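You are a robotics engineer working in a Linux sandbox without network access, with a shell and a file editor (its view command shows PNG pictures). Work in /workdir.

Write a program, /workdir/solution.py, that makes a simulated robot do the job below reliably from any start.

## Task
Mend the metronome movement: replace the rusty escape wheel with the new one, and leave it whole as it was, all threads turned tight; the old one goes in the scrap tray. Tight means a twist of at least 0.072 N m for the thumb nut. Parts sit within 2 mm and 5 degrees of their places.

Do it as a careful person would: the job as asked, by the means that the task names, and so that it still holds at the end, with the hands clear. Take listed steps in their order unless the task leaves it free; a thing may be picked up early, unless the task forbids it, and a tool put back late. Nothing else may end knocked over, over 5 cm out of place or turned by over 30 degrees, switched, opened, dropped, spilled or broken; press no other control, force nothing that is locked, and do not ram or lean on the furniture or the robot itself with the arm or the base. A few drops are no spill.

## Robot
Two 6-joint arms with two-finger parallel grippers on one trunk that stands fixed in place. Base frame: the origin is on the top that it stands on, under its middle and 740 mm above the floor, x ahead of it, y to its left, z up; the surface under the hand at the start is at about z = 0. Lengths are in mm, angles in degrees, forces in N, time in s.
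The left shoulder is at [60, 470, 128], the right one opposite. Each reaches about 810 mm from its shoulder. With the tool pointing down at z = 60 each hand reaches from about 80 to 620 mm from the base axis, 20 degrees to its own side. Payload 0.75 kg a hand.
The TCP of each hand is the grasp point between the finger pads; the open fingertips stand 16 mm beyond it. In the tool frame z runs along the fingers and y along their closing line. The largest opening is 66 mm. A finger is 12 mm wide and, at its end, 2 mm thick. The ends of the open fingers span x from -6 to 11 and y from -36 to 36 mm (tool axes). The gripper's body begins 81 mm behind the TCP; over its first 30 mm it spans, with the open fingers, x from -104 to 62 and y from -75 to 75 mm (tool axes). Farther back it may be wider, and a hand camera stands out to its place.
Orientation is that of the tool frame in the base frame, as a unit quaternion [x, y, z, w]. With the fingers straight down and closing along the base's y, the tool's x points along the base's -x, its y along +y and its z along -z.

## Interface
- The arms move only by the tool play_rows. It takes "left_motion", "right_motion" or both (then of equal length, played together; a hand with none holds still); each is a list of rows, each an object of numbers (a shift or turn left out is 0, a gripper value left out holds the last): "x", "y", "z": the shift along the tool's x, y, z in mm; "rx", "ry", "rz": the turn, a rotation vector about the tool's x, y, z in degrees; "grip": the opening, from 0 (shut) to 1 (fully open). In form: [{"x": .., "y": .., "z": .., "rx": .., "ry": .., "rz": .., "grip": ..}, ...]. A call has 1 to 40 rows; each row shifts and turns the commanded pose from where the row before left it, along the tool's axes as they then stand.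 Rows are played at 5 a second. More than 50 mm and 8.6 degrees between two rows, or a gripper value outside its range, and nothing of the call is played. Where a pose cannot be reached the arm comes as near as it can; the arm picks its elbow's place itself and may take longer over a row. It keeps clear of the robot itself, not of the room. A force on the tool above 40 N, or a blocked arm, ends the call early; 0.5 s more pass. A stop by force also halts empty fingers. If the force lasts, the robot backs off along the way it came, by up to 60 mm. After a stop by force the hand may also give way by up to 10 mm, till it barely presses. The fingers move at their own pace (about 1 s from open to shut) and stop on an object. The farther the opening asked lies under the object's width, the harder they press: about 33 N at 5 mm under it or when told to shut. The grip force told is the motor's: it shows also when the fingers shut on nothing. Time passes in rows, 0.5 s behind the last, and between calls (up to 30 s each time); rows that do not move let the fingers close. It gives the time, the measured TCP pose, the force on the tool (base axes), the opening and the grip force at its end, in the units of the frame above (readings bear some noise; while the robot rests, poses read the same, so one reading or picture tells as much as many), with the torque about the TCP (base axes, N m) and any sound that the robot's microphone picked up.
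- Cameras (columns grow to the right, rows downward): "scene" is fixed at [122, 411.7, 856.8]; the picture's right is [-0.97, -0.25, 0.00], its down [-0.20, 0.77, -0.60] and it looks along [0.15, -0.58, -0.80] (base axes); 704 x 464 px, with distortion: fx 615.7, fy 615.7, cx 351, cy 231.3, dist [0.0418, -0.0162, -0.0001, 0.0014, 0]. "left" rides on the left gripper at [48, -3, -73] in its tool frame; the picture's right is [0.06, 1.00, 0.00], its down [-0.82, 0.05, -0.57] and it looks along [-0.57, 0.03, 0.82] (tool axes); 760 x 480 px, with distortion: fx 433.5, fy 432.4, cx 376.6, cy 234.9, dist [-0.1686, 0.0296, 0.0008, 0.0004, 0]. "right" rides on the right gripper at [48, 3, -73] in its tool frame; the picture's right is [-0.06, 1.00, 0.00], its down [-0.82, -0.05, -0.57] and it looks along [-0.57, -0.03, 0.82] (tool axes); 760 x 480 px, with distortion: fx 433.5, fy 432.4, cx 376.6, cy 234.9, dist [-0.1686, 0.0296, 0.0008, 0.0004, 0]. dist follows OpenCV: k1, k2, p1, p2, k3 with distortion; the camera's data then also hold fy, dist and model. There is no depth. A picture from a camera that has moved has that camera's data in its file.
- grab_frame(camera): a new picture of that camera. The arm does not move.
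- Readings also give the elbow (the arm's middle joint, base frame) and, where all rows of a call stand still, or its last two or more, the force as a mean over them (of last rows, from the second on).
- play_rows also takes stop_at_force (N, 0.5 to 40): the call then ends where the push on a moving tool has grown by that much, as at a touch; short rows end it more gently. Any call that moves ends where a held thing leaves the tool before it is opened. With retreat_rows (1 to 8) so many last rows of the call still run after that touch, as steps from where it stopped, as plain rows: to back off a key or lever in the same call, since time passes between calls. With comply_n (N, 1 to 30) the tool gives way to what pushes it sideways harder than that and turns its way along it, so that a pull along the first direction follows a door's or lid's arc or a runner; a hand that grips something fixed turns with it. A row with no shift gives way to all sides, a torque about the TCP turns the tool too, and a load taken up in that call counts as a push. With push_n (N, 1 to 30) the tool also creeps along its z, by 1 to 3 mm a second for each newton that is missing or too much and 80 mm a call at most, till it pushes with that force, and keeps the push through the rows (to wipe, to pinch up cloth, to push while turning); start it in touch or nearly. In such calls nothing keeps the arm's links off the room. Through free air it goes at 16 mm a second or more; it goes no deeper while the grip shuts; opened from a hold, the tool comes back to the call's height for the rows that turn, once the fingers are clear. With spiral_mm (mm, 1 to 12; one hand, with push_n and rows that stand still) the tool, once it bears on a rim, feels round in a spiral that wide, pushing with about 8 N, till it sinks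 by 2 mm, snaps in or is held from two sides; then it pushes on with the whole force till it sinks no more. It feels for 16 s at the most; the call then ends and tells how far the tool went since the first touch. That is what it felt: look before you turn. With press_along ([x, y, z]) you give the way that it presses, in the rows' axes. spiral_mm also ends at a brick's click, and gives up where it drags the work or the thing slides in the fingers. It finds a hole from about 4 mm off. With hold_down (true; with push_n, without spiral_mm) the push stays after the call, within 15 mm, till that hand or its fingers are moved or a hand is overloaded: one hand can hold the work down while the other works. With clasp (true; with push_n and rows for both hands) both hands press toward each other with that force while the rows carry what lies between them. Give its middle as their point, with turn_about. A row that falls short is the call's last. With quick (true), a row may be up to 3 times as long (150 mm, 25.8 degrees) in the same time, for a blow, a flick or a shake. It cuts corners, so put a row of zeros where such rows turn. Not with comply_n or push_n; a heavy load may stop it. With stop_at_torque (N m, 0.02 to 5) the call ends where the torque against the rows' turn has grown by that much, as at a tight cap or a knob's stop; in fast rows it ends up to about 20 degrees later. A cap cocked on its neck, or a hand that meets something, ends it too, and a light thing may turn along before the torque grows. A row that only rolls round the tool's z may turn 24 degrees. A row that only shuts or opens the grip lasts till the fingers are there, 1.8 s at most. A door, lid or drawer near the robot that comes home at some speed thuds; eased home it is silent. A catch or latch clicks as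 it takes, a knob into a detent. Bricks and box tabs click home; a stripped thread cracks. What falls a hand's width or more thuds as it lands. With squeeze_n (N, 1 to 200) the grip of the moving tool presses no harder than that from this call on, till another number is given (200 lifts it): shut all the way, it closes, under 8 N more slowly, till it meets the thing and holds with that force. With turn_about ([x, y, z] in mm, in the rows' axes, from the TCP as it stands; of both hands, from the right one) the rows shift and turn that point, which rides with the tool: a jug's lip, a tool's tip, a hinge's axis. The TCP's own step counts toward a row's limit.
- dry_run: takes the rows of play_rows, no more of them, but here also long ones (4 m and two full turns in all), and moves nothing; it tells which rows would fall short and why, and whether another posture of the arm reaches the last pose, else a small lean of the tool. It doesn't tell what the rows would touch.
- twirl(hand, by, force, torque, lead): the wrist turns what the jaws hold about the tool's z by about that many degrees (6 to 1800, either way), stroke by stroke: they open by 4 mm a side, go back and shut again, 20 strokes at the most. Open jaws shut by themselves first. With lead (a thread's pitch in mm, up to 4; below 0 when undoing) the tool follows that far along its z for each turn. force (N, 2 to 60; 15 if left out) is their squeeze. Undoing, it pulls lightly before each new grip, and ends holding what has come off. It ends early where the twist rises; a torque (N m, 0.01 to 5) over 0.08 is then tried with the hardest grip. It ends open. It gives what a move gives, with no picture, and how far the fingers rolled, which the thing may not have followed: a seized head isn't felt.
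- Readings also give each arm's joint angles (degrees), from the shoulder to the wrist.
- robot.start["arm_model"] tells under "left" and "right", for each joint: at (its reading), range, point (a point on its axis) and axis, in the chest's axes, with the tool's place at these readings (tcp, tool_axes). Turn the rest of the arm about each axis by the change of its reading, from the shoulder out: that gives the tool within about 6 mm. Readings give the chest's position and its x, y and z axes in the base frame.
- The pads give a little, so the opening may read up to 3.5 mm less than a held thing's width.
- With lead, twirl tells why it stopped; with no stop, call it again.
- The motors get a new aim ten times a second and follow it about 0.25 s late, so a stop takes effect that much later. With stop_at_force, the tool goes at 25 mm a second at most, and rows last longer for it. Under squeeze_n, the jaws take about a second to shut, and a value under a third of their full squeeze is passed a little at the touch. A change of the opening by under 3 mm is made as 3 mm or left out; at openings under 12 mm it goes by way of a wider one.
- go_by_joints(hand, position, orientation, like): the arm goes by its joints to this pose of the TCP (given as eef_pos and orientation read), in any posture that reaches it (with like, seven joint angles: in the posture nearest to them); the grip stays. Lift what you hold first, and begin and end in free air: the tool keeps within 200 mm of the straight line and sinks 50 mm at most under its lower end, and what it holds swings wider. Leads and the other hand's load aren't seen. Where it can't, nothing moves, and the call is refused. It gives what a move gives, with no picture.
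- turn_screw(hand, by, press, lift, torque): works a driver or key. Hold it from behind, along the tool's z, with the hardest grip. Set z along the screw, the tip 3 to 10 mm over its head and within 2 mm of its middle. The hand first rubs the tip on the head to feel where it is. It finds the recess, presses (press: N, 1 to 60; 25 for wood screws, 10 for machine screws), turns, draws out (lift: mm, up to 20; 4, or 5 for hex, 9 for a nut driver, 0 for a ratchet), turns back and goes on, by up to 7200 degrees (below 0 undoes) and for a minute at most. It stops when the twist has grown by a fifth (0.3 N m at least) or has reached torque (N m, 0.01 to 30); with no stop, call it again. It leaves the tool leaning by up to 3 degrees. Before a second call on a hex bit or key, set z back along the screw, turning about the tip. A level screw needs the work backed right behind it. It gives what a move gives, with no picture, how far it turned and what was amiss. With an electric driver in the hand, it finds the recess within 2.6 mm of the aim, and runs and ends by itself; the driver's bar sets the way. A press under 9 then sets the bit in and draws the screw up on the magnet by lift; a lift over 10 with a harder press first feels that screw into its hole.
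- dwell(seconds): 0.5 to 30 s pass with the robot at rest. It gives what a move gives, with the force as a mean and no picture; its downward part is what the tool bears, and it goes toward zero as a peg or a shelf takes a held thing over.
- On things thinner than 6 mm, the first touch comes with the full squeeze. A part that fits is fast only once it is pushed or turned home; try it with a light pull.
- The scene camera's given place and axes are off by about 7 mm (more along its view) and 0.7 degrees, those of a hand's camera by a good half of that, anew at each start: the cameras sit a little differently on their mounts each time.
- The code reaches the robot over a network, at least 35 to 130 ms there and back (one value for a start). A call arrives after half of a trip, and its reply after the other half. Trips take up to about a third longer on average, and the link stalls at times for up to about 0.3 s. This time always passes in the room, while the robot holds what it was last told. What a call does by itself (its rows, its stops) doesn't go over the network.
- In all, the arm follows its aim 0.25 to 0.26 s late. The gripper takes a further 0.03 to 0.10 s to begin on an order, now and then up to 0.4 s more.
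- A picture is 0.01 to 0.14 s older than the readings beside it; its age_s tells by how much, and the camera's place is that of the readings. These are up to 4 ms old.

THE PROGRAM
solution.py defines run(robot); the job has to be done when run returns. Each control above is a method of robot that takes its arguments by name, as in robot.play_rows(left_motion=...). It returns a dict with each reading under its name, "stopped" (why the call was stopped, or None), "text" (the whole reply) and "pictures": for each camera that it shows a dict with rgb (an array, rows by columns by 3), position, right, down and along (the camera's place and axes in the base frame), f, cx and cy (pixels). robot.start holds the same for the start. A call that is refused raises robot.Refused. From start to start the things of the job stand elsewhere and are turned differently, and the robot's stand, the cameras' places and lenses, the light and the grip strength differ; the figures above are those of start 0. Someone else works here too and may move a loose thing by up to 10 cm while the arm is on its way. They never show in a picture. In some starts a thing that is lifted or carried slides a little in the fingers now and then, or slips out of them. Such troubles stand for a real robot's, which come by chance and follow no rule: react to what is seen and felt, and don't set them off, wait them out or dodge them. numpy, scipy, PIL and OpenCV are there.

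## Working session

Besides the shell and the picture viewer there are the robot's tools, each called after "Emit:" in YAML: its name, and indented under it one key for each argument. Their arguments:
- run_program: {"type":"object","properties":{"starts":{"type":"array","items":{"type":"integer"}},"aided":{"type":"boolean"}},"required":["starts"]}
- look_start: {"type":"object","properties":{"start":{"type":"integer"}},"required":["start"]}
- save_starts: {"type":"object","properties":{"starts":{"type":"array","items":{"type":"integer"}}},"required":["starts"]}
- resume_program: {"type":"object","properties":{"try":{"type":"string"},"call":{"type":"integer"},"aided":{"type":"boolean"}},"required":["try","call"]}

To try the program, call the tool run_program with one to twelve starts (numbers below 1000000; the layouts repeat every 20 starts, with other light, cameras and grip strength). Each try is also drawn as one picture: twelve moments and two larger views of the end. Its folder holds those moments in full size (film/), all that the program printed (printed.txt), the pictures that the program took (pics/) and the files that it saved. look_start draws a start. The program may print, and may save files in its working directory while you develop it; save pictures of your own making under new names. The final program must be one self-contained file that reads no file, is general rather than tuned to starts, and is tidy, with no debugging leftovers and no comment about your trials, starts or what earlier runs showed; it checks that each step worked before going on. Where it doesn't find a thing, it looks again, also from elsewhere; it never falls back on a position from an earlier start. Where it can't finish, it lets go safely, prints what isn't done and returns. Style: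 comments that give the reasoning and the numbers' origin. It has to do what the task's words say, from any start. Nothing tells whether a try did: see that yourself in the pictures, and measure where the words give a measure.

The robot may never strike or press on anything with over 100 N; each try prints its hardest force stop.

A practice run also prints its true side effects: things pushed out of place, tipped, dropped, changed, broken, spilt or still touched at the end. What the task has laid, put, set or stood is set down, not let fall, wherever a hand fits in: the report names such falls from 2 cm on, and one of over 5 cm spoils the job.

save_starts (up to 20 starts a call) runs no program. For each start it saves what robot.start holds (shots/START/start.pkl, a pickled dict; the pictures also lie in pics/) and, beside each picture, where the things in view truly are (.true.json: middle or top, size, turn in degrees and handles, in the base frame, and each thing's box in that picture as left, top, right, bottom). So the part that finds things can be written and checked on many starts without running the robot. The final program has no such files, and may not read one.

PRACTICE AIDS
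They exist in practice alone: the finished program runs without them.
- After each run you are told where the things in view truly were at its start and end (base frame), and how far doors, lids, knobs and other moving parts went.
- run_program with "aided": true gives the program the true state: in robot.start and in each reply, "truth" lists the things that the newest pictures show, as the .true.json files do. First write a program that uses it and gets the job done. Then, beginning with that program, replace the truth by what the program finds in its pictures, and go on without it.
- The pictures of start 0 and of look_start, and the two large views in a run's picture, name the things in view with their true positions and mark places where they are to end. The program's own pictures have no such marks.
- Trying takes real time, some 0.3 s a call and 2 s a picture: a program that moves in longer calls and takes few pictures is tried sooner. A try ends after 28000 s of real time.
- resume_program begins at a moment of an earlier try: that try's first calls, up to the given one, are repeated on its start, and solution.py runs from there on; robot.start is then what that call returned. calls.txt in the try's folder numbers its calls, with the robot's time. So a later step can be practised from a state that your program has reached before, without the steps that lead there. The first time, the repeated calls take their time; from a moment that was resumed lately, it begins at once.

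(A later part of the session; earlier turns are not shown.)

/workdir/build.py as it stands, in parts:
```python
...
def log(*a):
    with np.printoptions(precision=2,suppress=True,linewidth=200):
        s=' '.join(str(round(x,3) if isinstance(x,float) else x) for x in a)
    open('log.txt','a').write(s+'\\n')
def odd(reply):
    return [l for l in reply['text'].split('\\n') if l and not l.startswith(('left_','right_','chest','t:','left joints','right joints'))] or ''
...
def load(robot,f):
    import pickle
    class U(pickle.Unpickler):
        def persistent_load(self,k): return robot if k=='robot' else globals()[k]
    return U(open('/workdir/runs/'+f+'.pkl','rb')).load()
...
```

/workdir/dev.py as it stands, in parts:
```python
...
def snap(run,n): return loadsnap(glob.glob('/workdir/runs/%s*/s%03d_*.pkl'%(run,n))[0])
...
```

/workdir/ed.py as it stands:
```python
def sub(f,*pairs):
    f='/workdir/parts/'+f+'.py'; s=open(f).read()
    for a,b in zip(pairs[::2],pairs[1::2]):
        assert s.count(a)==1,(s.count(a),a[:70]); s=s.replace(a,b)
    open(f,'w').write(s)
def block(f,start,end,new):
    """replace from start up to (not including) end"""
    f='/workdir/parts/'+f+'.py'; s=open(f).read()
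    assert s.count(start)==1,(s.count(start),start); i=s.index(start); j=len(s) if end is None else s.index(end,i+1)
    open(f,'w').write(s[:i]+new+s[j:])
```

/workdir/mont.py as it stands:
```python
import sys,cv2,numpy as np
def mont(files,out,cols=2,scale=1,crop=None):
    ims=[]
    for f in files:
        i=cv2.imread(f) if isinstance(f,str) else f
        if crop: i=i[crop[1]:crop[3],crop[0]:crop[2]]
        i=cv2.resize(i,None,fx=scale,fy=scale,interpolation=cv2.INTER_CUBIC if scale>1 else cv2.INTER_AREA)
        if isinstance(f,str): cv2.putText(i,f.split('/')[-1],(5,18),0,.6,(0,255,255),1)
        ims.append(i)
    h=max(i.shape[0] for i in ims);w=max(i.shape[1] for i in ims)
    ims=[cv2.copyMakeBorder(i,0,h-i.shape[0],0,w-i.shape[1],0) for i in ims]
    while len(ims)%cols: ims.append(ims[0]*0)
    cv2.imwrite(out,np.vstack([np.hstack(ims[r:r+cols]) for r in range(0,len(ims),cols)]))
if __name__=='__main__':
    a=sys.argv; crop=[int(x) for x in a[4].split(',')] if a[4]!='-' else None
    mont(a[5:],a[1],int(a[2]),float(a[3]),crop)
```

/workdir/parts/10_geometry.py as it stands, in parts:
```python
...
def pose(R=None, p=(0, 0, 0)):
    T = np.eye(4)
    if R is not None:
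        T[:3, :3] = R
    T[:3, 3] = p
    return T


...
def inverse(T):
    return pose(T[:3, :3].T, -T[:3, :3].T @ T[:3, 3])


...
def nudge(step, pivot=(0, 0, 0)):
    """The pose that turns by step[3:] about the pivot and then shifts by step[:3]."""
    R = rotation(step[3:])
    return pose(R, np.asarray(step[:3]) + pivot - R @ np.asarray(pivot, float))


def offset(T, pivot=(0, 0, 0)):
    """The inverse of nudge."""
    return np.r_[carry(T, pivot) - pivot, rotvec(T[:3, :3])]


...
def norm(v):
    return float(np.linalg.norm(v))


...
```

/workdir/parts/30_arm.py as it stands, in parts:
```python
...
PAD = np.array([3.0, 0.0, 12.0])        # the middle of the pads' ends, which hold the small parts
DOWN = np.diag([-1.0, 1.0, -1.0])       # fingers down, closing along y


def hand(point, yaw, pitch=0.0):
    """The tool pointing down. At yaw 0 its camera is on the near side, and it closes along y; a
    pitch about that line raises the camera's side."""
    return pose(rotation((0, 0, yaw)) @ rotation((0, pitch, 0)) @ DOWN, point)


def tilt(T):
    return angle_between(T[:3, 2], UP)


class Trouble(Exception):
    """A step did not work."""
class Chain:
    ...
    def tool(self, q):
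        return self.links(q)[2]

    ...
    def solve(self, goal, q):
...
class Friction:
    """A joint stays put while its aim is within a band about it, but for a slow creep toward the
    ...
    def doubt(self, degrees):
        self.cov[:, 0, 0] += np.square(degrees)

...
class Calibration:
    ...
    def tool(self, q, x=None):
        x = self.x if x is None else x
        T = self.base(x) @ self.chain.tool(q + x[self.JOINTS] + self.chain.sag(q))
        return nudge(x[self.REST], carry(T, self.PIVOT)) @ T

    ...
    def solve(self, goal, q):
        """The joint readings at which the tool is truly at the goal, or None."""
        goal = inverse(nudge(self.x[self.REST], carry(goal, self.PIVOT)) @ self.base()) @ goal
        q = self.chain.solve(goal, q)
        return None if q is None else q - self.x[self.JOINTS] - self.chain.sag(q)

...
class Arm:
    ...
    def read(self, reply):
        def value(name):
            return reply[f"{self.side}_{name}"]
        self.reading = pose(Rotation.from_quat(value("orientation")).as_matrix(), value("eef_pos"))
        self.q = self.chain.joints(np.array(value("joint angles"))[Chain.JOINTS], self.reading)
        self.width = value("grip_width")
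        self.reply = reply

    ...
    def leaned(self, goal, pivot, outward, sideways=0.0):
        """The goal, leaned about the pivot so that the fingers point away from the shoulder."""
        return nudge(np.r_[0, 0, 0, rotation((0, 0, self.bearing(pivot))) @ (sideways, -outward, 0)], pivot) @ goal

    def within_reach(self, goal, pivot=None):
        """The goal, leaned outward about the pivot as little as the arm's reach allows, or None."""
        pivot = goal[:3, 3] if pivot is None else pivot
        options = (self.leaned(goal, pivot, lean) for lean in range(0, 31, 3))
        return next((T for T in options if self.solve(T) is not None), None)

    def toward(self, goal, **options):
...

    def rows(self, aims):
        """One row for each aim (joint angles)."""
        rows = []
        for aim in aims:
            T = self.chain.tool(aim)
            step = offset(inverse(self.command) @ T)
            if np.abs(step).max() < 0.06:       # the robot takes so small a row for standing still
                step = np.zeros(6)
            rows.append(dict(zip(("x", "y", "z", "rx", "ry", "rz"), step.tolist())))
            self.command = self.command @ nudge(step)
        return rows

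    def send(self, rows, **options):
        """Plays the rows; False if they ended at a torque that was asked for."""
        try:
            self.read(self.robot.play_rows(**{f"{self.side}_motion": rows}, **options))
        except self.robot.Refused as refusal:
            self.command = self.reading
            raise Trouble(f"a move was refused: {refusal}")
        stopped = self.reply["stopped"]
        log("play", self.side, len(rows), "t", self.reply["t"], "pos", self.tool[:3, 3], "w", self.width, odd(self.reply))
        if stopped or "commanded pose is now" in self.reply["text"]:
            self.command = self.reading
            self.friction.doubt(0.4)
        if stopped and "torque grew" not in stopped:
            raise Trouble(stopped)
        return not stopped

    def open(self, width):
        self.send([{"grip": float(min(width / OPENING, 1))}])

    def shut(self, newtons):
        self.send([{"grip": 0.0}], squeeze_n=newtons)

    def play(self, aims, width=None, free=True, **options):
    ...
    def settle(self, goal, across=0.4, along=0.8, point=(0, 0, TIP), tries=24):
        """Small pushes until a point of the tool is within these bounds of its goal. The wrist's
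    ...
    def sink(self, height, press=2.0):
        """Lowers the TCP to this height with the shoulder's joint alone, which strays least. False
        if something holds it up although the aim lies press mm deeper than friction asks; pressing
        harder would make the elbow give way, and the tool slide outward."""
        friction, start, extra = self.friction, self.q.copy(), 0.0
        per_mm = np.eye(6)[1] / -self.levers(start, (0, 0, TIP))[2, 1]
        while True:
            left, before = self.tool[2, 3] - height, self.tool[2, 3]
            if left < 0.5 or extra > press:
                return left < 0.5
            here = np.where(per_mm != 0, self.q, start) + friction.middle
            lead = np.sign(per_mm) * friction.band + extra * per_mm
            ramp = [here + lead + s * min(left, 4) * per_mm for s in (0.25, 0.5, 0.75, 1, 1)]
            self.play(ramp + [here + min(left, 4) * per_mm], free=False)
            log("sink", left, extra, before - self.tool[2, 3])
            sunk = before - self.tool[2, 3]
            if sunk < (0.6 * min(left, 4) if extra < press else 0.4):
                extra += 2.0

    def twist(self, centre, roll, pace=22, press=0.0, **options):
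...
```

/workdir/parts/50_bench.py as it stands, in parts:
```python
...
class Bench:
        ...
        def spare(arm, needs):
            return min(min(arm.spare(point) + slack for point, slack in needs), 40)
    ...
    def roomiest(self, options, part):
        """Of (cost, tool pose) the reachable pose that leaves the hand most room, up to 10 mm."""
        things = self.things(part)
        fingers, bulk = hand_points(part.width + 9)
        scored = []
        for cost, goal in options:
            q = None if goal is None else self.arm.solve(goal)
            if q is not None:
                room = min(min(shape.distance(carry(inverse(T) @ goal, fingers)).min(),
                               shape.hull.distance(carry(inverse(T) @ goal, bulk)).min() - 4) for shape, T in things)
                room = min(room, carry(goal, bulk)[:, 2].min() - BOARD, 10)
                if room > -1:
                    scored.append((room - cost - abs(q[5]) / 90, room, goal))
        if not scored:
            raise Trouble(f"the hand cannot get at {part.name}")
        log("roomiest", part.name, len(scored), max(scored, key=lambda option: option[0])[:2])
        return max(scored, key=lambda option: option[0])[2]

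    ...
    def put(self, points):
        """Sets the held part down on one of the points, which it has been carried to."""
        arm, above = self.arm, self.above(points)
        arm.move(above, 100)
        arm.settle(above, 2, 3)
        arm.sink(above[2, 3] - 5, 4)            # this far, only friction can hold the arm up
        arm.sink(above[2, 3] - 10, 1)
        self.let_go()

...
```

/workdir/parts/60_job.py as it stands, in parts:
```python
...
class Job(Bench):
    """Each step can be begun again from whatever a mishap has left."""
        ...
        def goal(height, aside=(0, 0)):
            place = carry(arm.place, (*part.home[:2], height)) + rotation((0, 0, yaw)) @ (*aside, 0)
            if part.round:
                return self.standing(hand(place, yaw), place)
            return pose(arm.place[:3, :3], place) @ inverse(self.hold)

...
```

View /workdir/runs/033_start41/film.png

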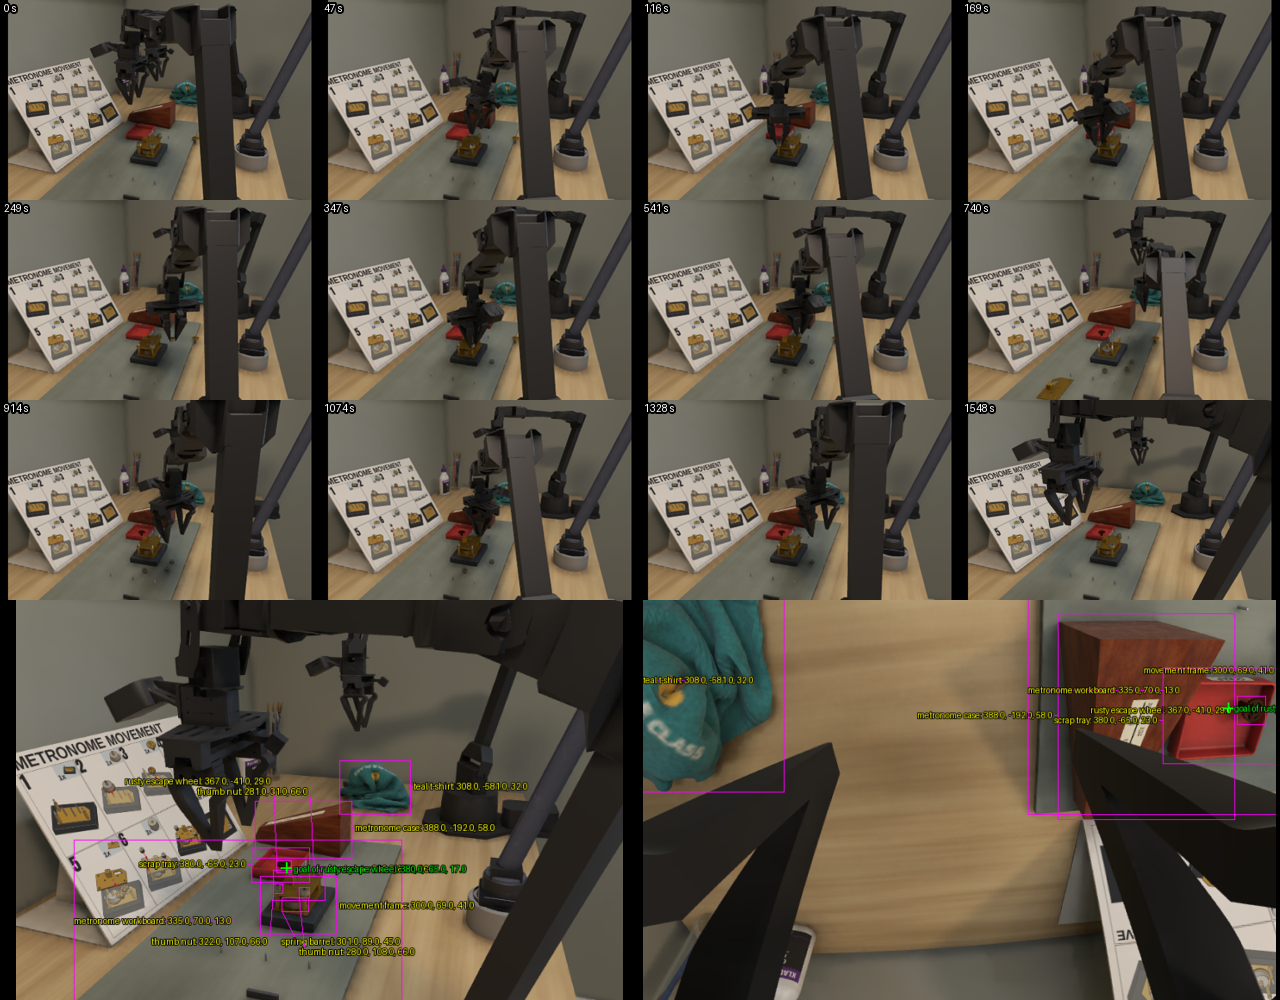

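```bash
cd /workdir && sed -n 623,624p runs/033_start35/log.txt | cut -c1-900; head -3 runs/033_start35/calls.txt | cut -c1-400; grep -n -E " (70[0-9]|71[01])\.[0-9]" runs/033_start35/calls.txt | cut -c1-300 | head -14; python - <<'E'
from dev import *
for n in (81,84):
    p=snap('033_start35',n); print(p.d['q'],p.tool[:3,3],p.tool[:3,2])
E
grep -c "out of reach" runs/033*/log.txt runs/02[89]*/log.txt
```

```text
play left 8 t 742.4 pos [371.18 -48.7   59.16] w 31.0 ['left hand out of reach, approached as far as the arm can: row 1 (row 1: the arm is stretched; short by 11.0 mm and 1.0 degrees)']
play left 7 t 743.2 pos [371.31 -48.85  59.52] w 31.0 ['left hand out of reach, approached as far as the arm can: row 1 (row 1: the arm is stretched; short by 7.0 mm and 1.0 degrees)']
1 3.0 s play_rows
2 7.2 s play_rows
3 7.2 s grab_frame
379:379 702.2 s play_rows
380:380 703.4 s play_rows
381:381 704.6 s play_rows
382:382 705.8 s play_rows
383:383 706.9 s play_rows
384:384 708.1 s play_rows
385:385 709.4 s play_rows
386:386 710.6 s play_rows
387:387 711.8 s play_rows
[ 58.92  50.71  31.1    0.2   89.7  -59.1 ] [369.53 -42.77 114.75] [ 0.08 -0.13 -0.99]
[ 58.96  48.85  34.98  -0.1   87.5  -59.19] [368.57 -40.   113.06] [ 0.09 -0.13 -0.99]
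runs/033_start22/log.txt:0
runs/033_start25/log.txt:0
runs/033_start33/log.txt:0
runs/033_start35/log.txt:2
runs/033_start39/log.txt:0
runs/033_start41/log.txt:0
runs/028_start20/log.txt:0
runs/028_start26/log.txt:0
runs/028_start30/log.txt:0
runs/028_start4/log.txt:2
runs/029_start21/log.txt:0
runs/029_start29/log.txt:0
runs/029_start31/log.txt:0
runs/029_start37/log.txt:0
```

```bash
cd /workdir && cat ck.py; cat > v2.py <<'E'
from dev import *
import pickle
class U(pickle.Unpickler):
    def persistent_load(self,k): return None if k=='robot' else globals()[k]
def ld(f): return U(open(f,'rb')).load()
for run,tags in (('033_start35',('scrap_1','scrap_2','scrap_3','refit_5_1','leave_1')),('033_start39',('scrap_1','refit_5_1','leave_1')),('033_start25',('scrap_1','refit_5_1','leave_1'))):
    for t in tags:
        j=ld(f'runs/{run}/ck_{t}.pkl'); a=j.arm
        print(run,t,'q',a.q,'mid',a.friction.middle,'band',a.friction.band,'cmd q',a.chain.solve(a.command,a.q))
print(a.chain.range, [norm(a.chain.points[i+1]-a.chain.points[i]) for i in range(5)], a.calibration.x[:6])
E
python v2.py
```

```text
import sys
r='runs/'+sys.argv[1]; calls=[l.split() for l in open(r+'/calls.txt')]
for l in open(r+'/log.txt'):
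    if l.startswith('CHECKPOINT'):
        _,tag,_,t=l.split(); k=[i for i,c in enumerate(calls) if abs(float(c[1])-float(t))<.15 and c[3]!='grab_frame']
        k=k[-1]
        while k+1<len(calls) and calls[k+1][3]=='grab_frame': k+=1
        print(tag,t,'call',calls[k][0])
033_start35 scrap_1 q [44.36 39.82 61.99  0.88 80.29 46.1 ] mid [-0.29 -1.53  1.11 -0.02 -0.15 -0.23] band [0.16 0.75 0.4  0.15 0.27 0.19] cmd q [44.07 38.06 63.26  0.75 79.99 45.93]
033_start35 scrap_2 q [ 59.01  59.55  26.28   0.41  91.6  -59.19] mid [-0.33 -3.11  3.39  0.34 -1.84 -0.31] band [0.16 0.78 0.41 0.15 0.29 0.19] cmd q [ 58.65  54.7   31.94   0.73  89.29 -59.51]
033_start35 scrap_3 q [ 59.11  65.66  12.     0.09  98.93 -39.08] mid [-0.4  -4.15  4.93  0.31 -2.55 -0.19] band [0.15 0.79 0.42 0.15 0.3  0.18] cmd q [ 59.13  64.29  14.76   0.04  97.49 -39.02]
033_start35 refit_5_1 q [ 56.85  43.76  33.77   1.02  93.78 -40.18] mid [ 0.11 -2.32  2.77 -0.12 -0.59 -0.04] band [0.15 0.8  0.43 0.15 0.31 0.18] cmd q [ 56.99  44.09  32.09   0.71  94.78 -40.11]
033_start35 leave_1 q [ 56.68  47.19  28.72   0.87  95.54 -40.2 ] mid [ 0.14 -0.54  0.03  0.12 -0.02 -0.45] band [0.15 0.8  0.41 0.15 0.27 0.21] cmd q [ 56.91  46.5   28.7    0.88  95.73 -40.58]
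033_start39 scrap_1 q [ 31.12   9.65 111.53   2.51  57.98  30.69] mid [-0.08 -0.43 -0.39 -0.18  0.78  0.08] band [0.14 0.63 0.52 0.18 0.34 0.19] cmd q [ 31.04   9.43 110.92   2.13  58.96  30.79]
033_start39 refit_5_1 q [ 57.58  45.09  32.65   1.29  91.16 -41.39] mid [-0.15 -0.96  0.02  0.24  0.37 -0.11] band [0.14 0.64 0.5  0.18 0.33 0.2 ] cmd q [ 57.37  44.18  32.55   1.38  91.69 -41.53]
033_start39 leave_1 q [ 57.45  44.84  33.08   1.12  91.23 -41.58] mid [ 0.04 -0.73  0.93  0.28 -0.59 -0.91] band [0.15 0.67 0.51 0.2  0.28 0.2 ] cmd q [ 57.51  43.97  34.28   1.36  90.49 -42.42]
033_start25 scrap_1 q [ 30.02  10.15 110.72   3.    59.14  31.09] mid [-0.39 -0.58 -0.01 -0.42  0.3   0.01] band [0.14 0.64 0.4  0.2  0.32 0.22] cmd q [ 29.64   9.78 110.49   2.46  59.48  31.  ]
033_start25 refit_5_1 q [ 56.53  45.3   31.1    2.41  93.71 -40.  ] mid [-0.26 -1.7   1.58  0.13 -0.51 -0.29] band [0.15 0.68 0.42 0.2  0.31 0.21] cmd q [ 56.29  43.58  32.97   2.49  93.33 -40.29]
033_start25 leave_1 q [ 56.4   45.57  31.85   2.62  93.66 -40.2 ] mid [ 0.07 -0.76  0.5   0.18 -0.24 -0.65] band [0.15 0.71 0.43 0.17 0.28 0.21] cmd q [ 56.53  44.61  32.32   2.67  93.5  -40.76]
[[-175.  175.]
 [-104.   70.]
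 [   2.  178.]
 [-175.  175.]
 [-105.  126.]
 [-175.  175.]] [48.0, 305.84062843252207, 200.034472029198, 99.96124248927681, 104.71413467149509] [-0.    0.45  0.08 -2.   -0.34 -1.83]
```

```bash
cd /workdir && grep -h -B2 -A3 "out of reach" runs/028_start4/log.txt | cut -c1-330; grep -h -o "\[['\"].*" runs/0[23]*/log.txt | sed -E 's/[0-9.]+/N/g' | sort | uniq -c | sort -rn | cut -c1-260 | head -20
```

```text
sink 6.736 0.0 -11.051
play left 1 t 649.2 pos [375.91 -49.57  68.94] w 31.3 
play left 8 t 650.0 pos [375.9  -49.65  68.94] w 31.3 ['left hand out of reach, approached as far as the arm can: row 1 (row 1: the arm is stretched; short by 19.0 mm and 2.0 degrees)']
play left 7 t 650.8 pos [375.3  -48.66  56.04] w 31.3 ['left hand out of reach, approached as far as the arm can: row 1 (row 1: the arm is stretched; short by 10.0 mm and 1.0 degrees)']
TROUBLE a move was refused: row 1 steps farther than a row can; nothing moved
STEP scrap 2 t 650.8
CHECKPOINT scrap_2 t 650.8
     77 ['stops so far: N, the hardest at N N']
     71 ['stopped in row N (left hand): the torque grew by the amount asked; the commanded pose is now the measured one']
      7 ['stopped in row N (right hand): the torque grew by the amount asked; the commanded pose is now the measured one']
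      7 ["left joints allow a turn about the tool's z of: [N, -N]"]
      5 ['stops so far: N, the hardest at N N', 'stopped in row N (left hand): the force on the tool passed its limit at N N (the readings are from after the stop); the commanded pose is now the measured one']
      4 ['stopped in row N (left hand): the held thing left the tool; the commanded pose is now the measured one']
      4 ['left hand out of reach, approached as far as the arm can: row N (row N: the arm is stretched; short by N mm and N degrees)']
      1 ['stops so far: N, the hardest at N N', 'stopped in row N (right hand): the force on the tool passed its limit at N N (the readings are from after the stop); the commanded pose is now the measured one']
      1 ['stopped in row N (right hand): the held thing left the tool; the commanded pose is now the measured one']
      1 ['heard: thud', 'stopped in row N (left hand): the held thing left the tool; the commanded pose is now the measured one']
```

```bash
cd /workdir && for d in runs/033*/; do echo $d; sed -n '/STEP refit thumb nut 1/,$p' $d/log.txt | grep -E "^(turn|gauge thumb|STEP)" | python -c "
import sys,re
out=[];lift=None
for l in sys.stdin:
    if l.startswith('STEP'): out.append('|')
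    elif l.startswith('gauge'): lift=float(re.findall(r'\[(.*?)\]',l)[0].split()[2]); 
    else:
        w=l.split(); out.append(f'{lift:.1f}:{float(w[4])-float(w[5]):.0f}{\"!\" if w[6]==\"True\" else \"\"}' if lift is not None else '')
print(' '.join(out))"; done
```

```text
runs/033_start22/
|  3.7:325 3.1:326 2.5:326 2.0:325 1.4:325 0.8:285! 0.1:18! | 0.1:325 3.7:325 3.1:326 2.5:326 1.9:325 1.2:326 0.5:294! -0.1:27! | -0.1:328 3.3:326 2.6:326 2.0:326 1.8:325 1.3:326 0.3:294! -0.0:24! | |
runs/033_start25/
|  3.9:326 3.2:326 2.5:325 2.0:325 1.4:326 0.8:290! 0.2:25! | 0.2:325 3.6:326 2.8:326 2.3:326 1.5:326 1.1:326 0.4:295! -0.2:25! | -0.2:325 3.1:326 2.4:326 1.5:325 1.2:326 0.4:326 -0.3:283! -0.5:14! | |
runs/033_start33/
|  3.8:325 3.4:326 2.5:326 2.3:326 1.5:326 0.8:310! 0.2:63! 0.2:13! | 0.2:326 3.6:326 2.9:326 2.5:326 1.9:326 1.2:325 0.4:282! 0.2:14! | 0.2:324 3.7:325 2.9:326 2.4:326 2.1:326 1.4:326 0.9:287! 0.6:20! | |
runs/033_start35/
|  3.6:326 3.2:326 2.5:326 2.1:326 1.3:326 0.9:291! 0.5:22! | 0.5:326 3.5:326 3.1:326 2.5:325 1.8:326 1.0:326 0.5:283! 0.6:19! | 0.6:325 3.2:325 2.4:325 1.8:326 1.2:326 0.6:326 0.3:285! -0.4:24! | |
runs/033_start39/
|  3.8:325 3.2:326 2.6:326 2.0:326 1.5:326 0.6:288! 0.1:19! | 0.1:325 3.4:325 2.9:325 2.2:326 1.6:326 1.0:326 0.3:276! -0.1:11! | -0.1:326 3.3:326 2.5:326 2.0:325 1.4:326 0.8:326 0.1:290! -0.4:21! | |
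runs/033_start41/
|  3.6:326 3.1:325 2.6:325 2.0:325 1.3:325 0.8:298! 0.4:34! | 0.4:325 3.6:326 2.9:325 2.2:325 1.7:325 1.3:326 0.7:291! 0.1:21! | 0.1:325 3.5:325 3.1:326 2.4:326 1.8:325 1.2:326 0.6:300! 0.2:4! | |
```

```bash
cd /workdir && python - <<'E'
from ed import *
sub('30_arm','''        """The goal, leaned outward about the pivot as little as the arm's reach allows, or None."""
        pivot = goal[:3, 3] if pivot is None else pivot
        options = (self.leaned(goal, pivot, lean) for lean in range(0, 31, 3))
        return next((T for T in options if self.solve(T) is not None), None)
''','''        """The goal, leaned outward about the pivot as little as a well bent elbow allows, or None."""
        pivot = goal[:3, 3] if pivot is None else pivot
        options = [self.leaned(goal, pivot, lean) for lean in range(0, 31, 3)]
        return next((T for margin in (14, 10) for T in options if self.solve(T, margin) is not None), None)
''',
'''DOWN = np.diag([-1.0, 1.0, -1.0])       # fingers down, closing along y
''','''DOWN = np.diag([-1.0, 1.0, -1.0])       # fingers down, closing along y
ROW = ("x", "y", "z", "rx", "ry", "rz")
''',
'''            sunk = before - self.tool[2, 3]
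''','''            sunk = before - self.tool[2, 3]
            if sunk < -4:
                raise Trouble("the hand rose instead of sinking")
''')
block('30_arm','    def rows(self, aims):','    def open(self, width):',
'''    def rows(self, aims):
        """One row for each aim (joint angles)."""
        rows, command = [], self.command
        for aim in aims:
            step = offset(inverse(command) @ self.chain.tool(aim))
            if np.abs(step).max() < 0.06:       # the robot takes so small a row for standing still
                step = np.zeros(6)
            rows.append(dict(zip(ROW, step.tolist())))
            command = command @ nudge(step)
        return rows

    def send(self, rows, **options):
        """Plays the rows; False if they ended at a torque that was asked for. After a call that ends
        early, the robot goes on from its measured pose."""
        try:
            self.read(self.robot.play_rows(**{f"{self.side}_motion": rows}, **options))
        except self.robot.Refused as refusal:
            self.friction = Friction()
            raise Trouble(f"a move was refused: {refusal}")
        for row in rows:
            self.command = self.command @ nudge([row.get(axis, 0) for axis in ROW])
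        stopped, text = self.reply["stopped"], self.reply["text"]
        log("play", self.side, len(rows), "t", self.reply["t"], "pos", self.tool[:3, 3], "el", self.q[2], "w", self.width, odd(self.reply))
        if "out of reach" in text:
            self.command, self.friction = self.reading, Friction()
            raise Trouble("a move fell short")
        if stopped or "commanded pose is now" in text:
            self.command = self.reading
            self.friction.doubt(0.4)
        if stopped and "torque grew" not in stopped:
            raise Trouble(stopped)
        return not stopped

''')
sub('50_bench','scored.append((room - cost - abs(q[5]) / 90, room, goal))','scored.append((room - cost - abs(q[5]) / 90 - 0.6 * max(38 - q[2], 0), room, goal))',
'''the reachable pose that leaves the hand most room, up to 10 mm."""''','''the reachable pose that leaves the hand most room, up to 10 mm, and the
        wrist and the elbow far from their ends."""''',
'arm.settle(above, 2, 3)','arm.settle(above, 4, 5)')
E
grep -l "passed its limit" runs/0[23]*/log.txt; grep -h "passed its limit" runs/0[23]*/log.txt | grep -o "limit at [0-9.]* N" | tr '\n' ' '; python build.py; cat > v2.py <<'E'
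from dev import *
class R: pass
r=R(); r.start=pickle.load(open('shots/4/start.pkl','rb')); j=Job(r); a=j.arms[0]
for p in ((366,-41,55),(366,-41,115),(356,-91,55),(356,-91,115),(215,-92,32),(215,-92,64),(243,-151,32)):
    T=a.within_reach(hand(p,-60)); print(p,round(a.spare(np.array(p))),None if T is None else (round(tilt(T@pose(DOWN))),a.solve(T)))
E
python v2.py
```

```text
runs/028_start4/log.txt
runs/030_start2/log.txt
runs/031_start2/log.txt
limit at 40 N limit at 40 N limit at 62 N limit at 62 N limit at 43 N limit at 43 N limit at 40 N limit at 40 N limit at 40 N limit at 40 N limit at 40 N limit at 40 N (366, -41, 55) -3 (6, array([59.1 , 52.85, 38.69, -0.  , 82.45, -0.94]))
(366, -41, 115) -18 (12, array([59.1 , 45.12, 42.42, -0.  , 80.42, -0.94]))
(356, -91, 55) -41 (18, array([62.19, 52.17, 41.64,  0.  , 68.11,  2.15]))
(356, -91, 115) -55 (21, array([62.19, 48.27, 38.25, -0.  , 72.39,  2.15]))
(215, -92, 32) 14 (3, array([74.59, 52.59, 43.45,  0.  , 80.97, 14.54]))
(215, -92, 64) 7 (3, array([74.59, 51.89, 38.65,  0.  , 86.46, 14.54]))
(243, -151, 32) -50 (21, array([73.59, 54.26, 42.7 ,  0.01, 61.94, 13.54]))
```

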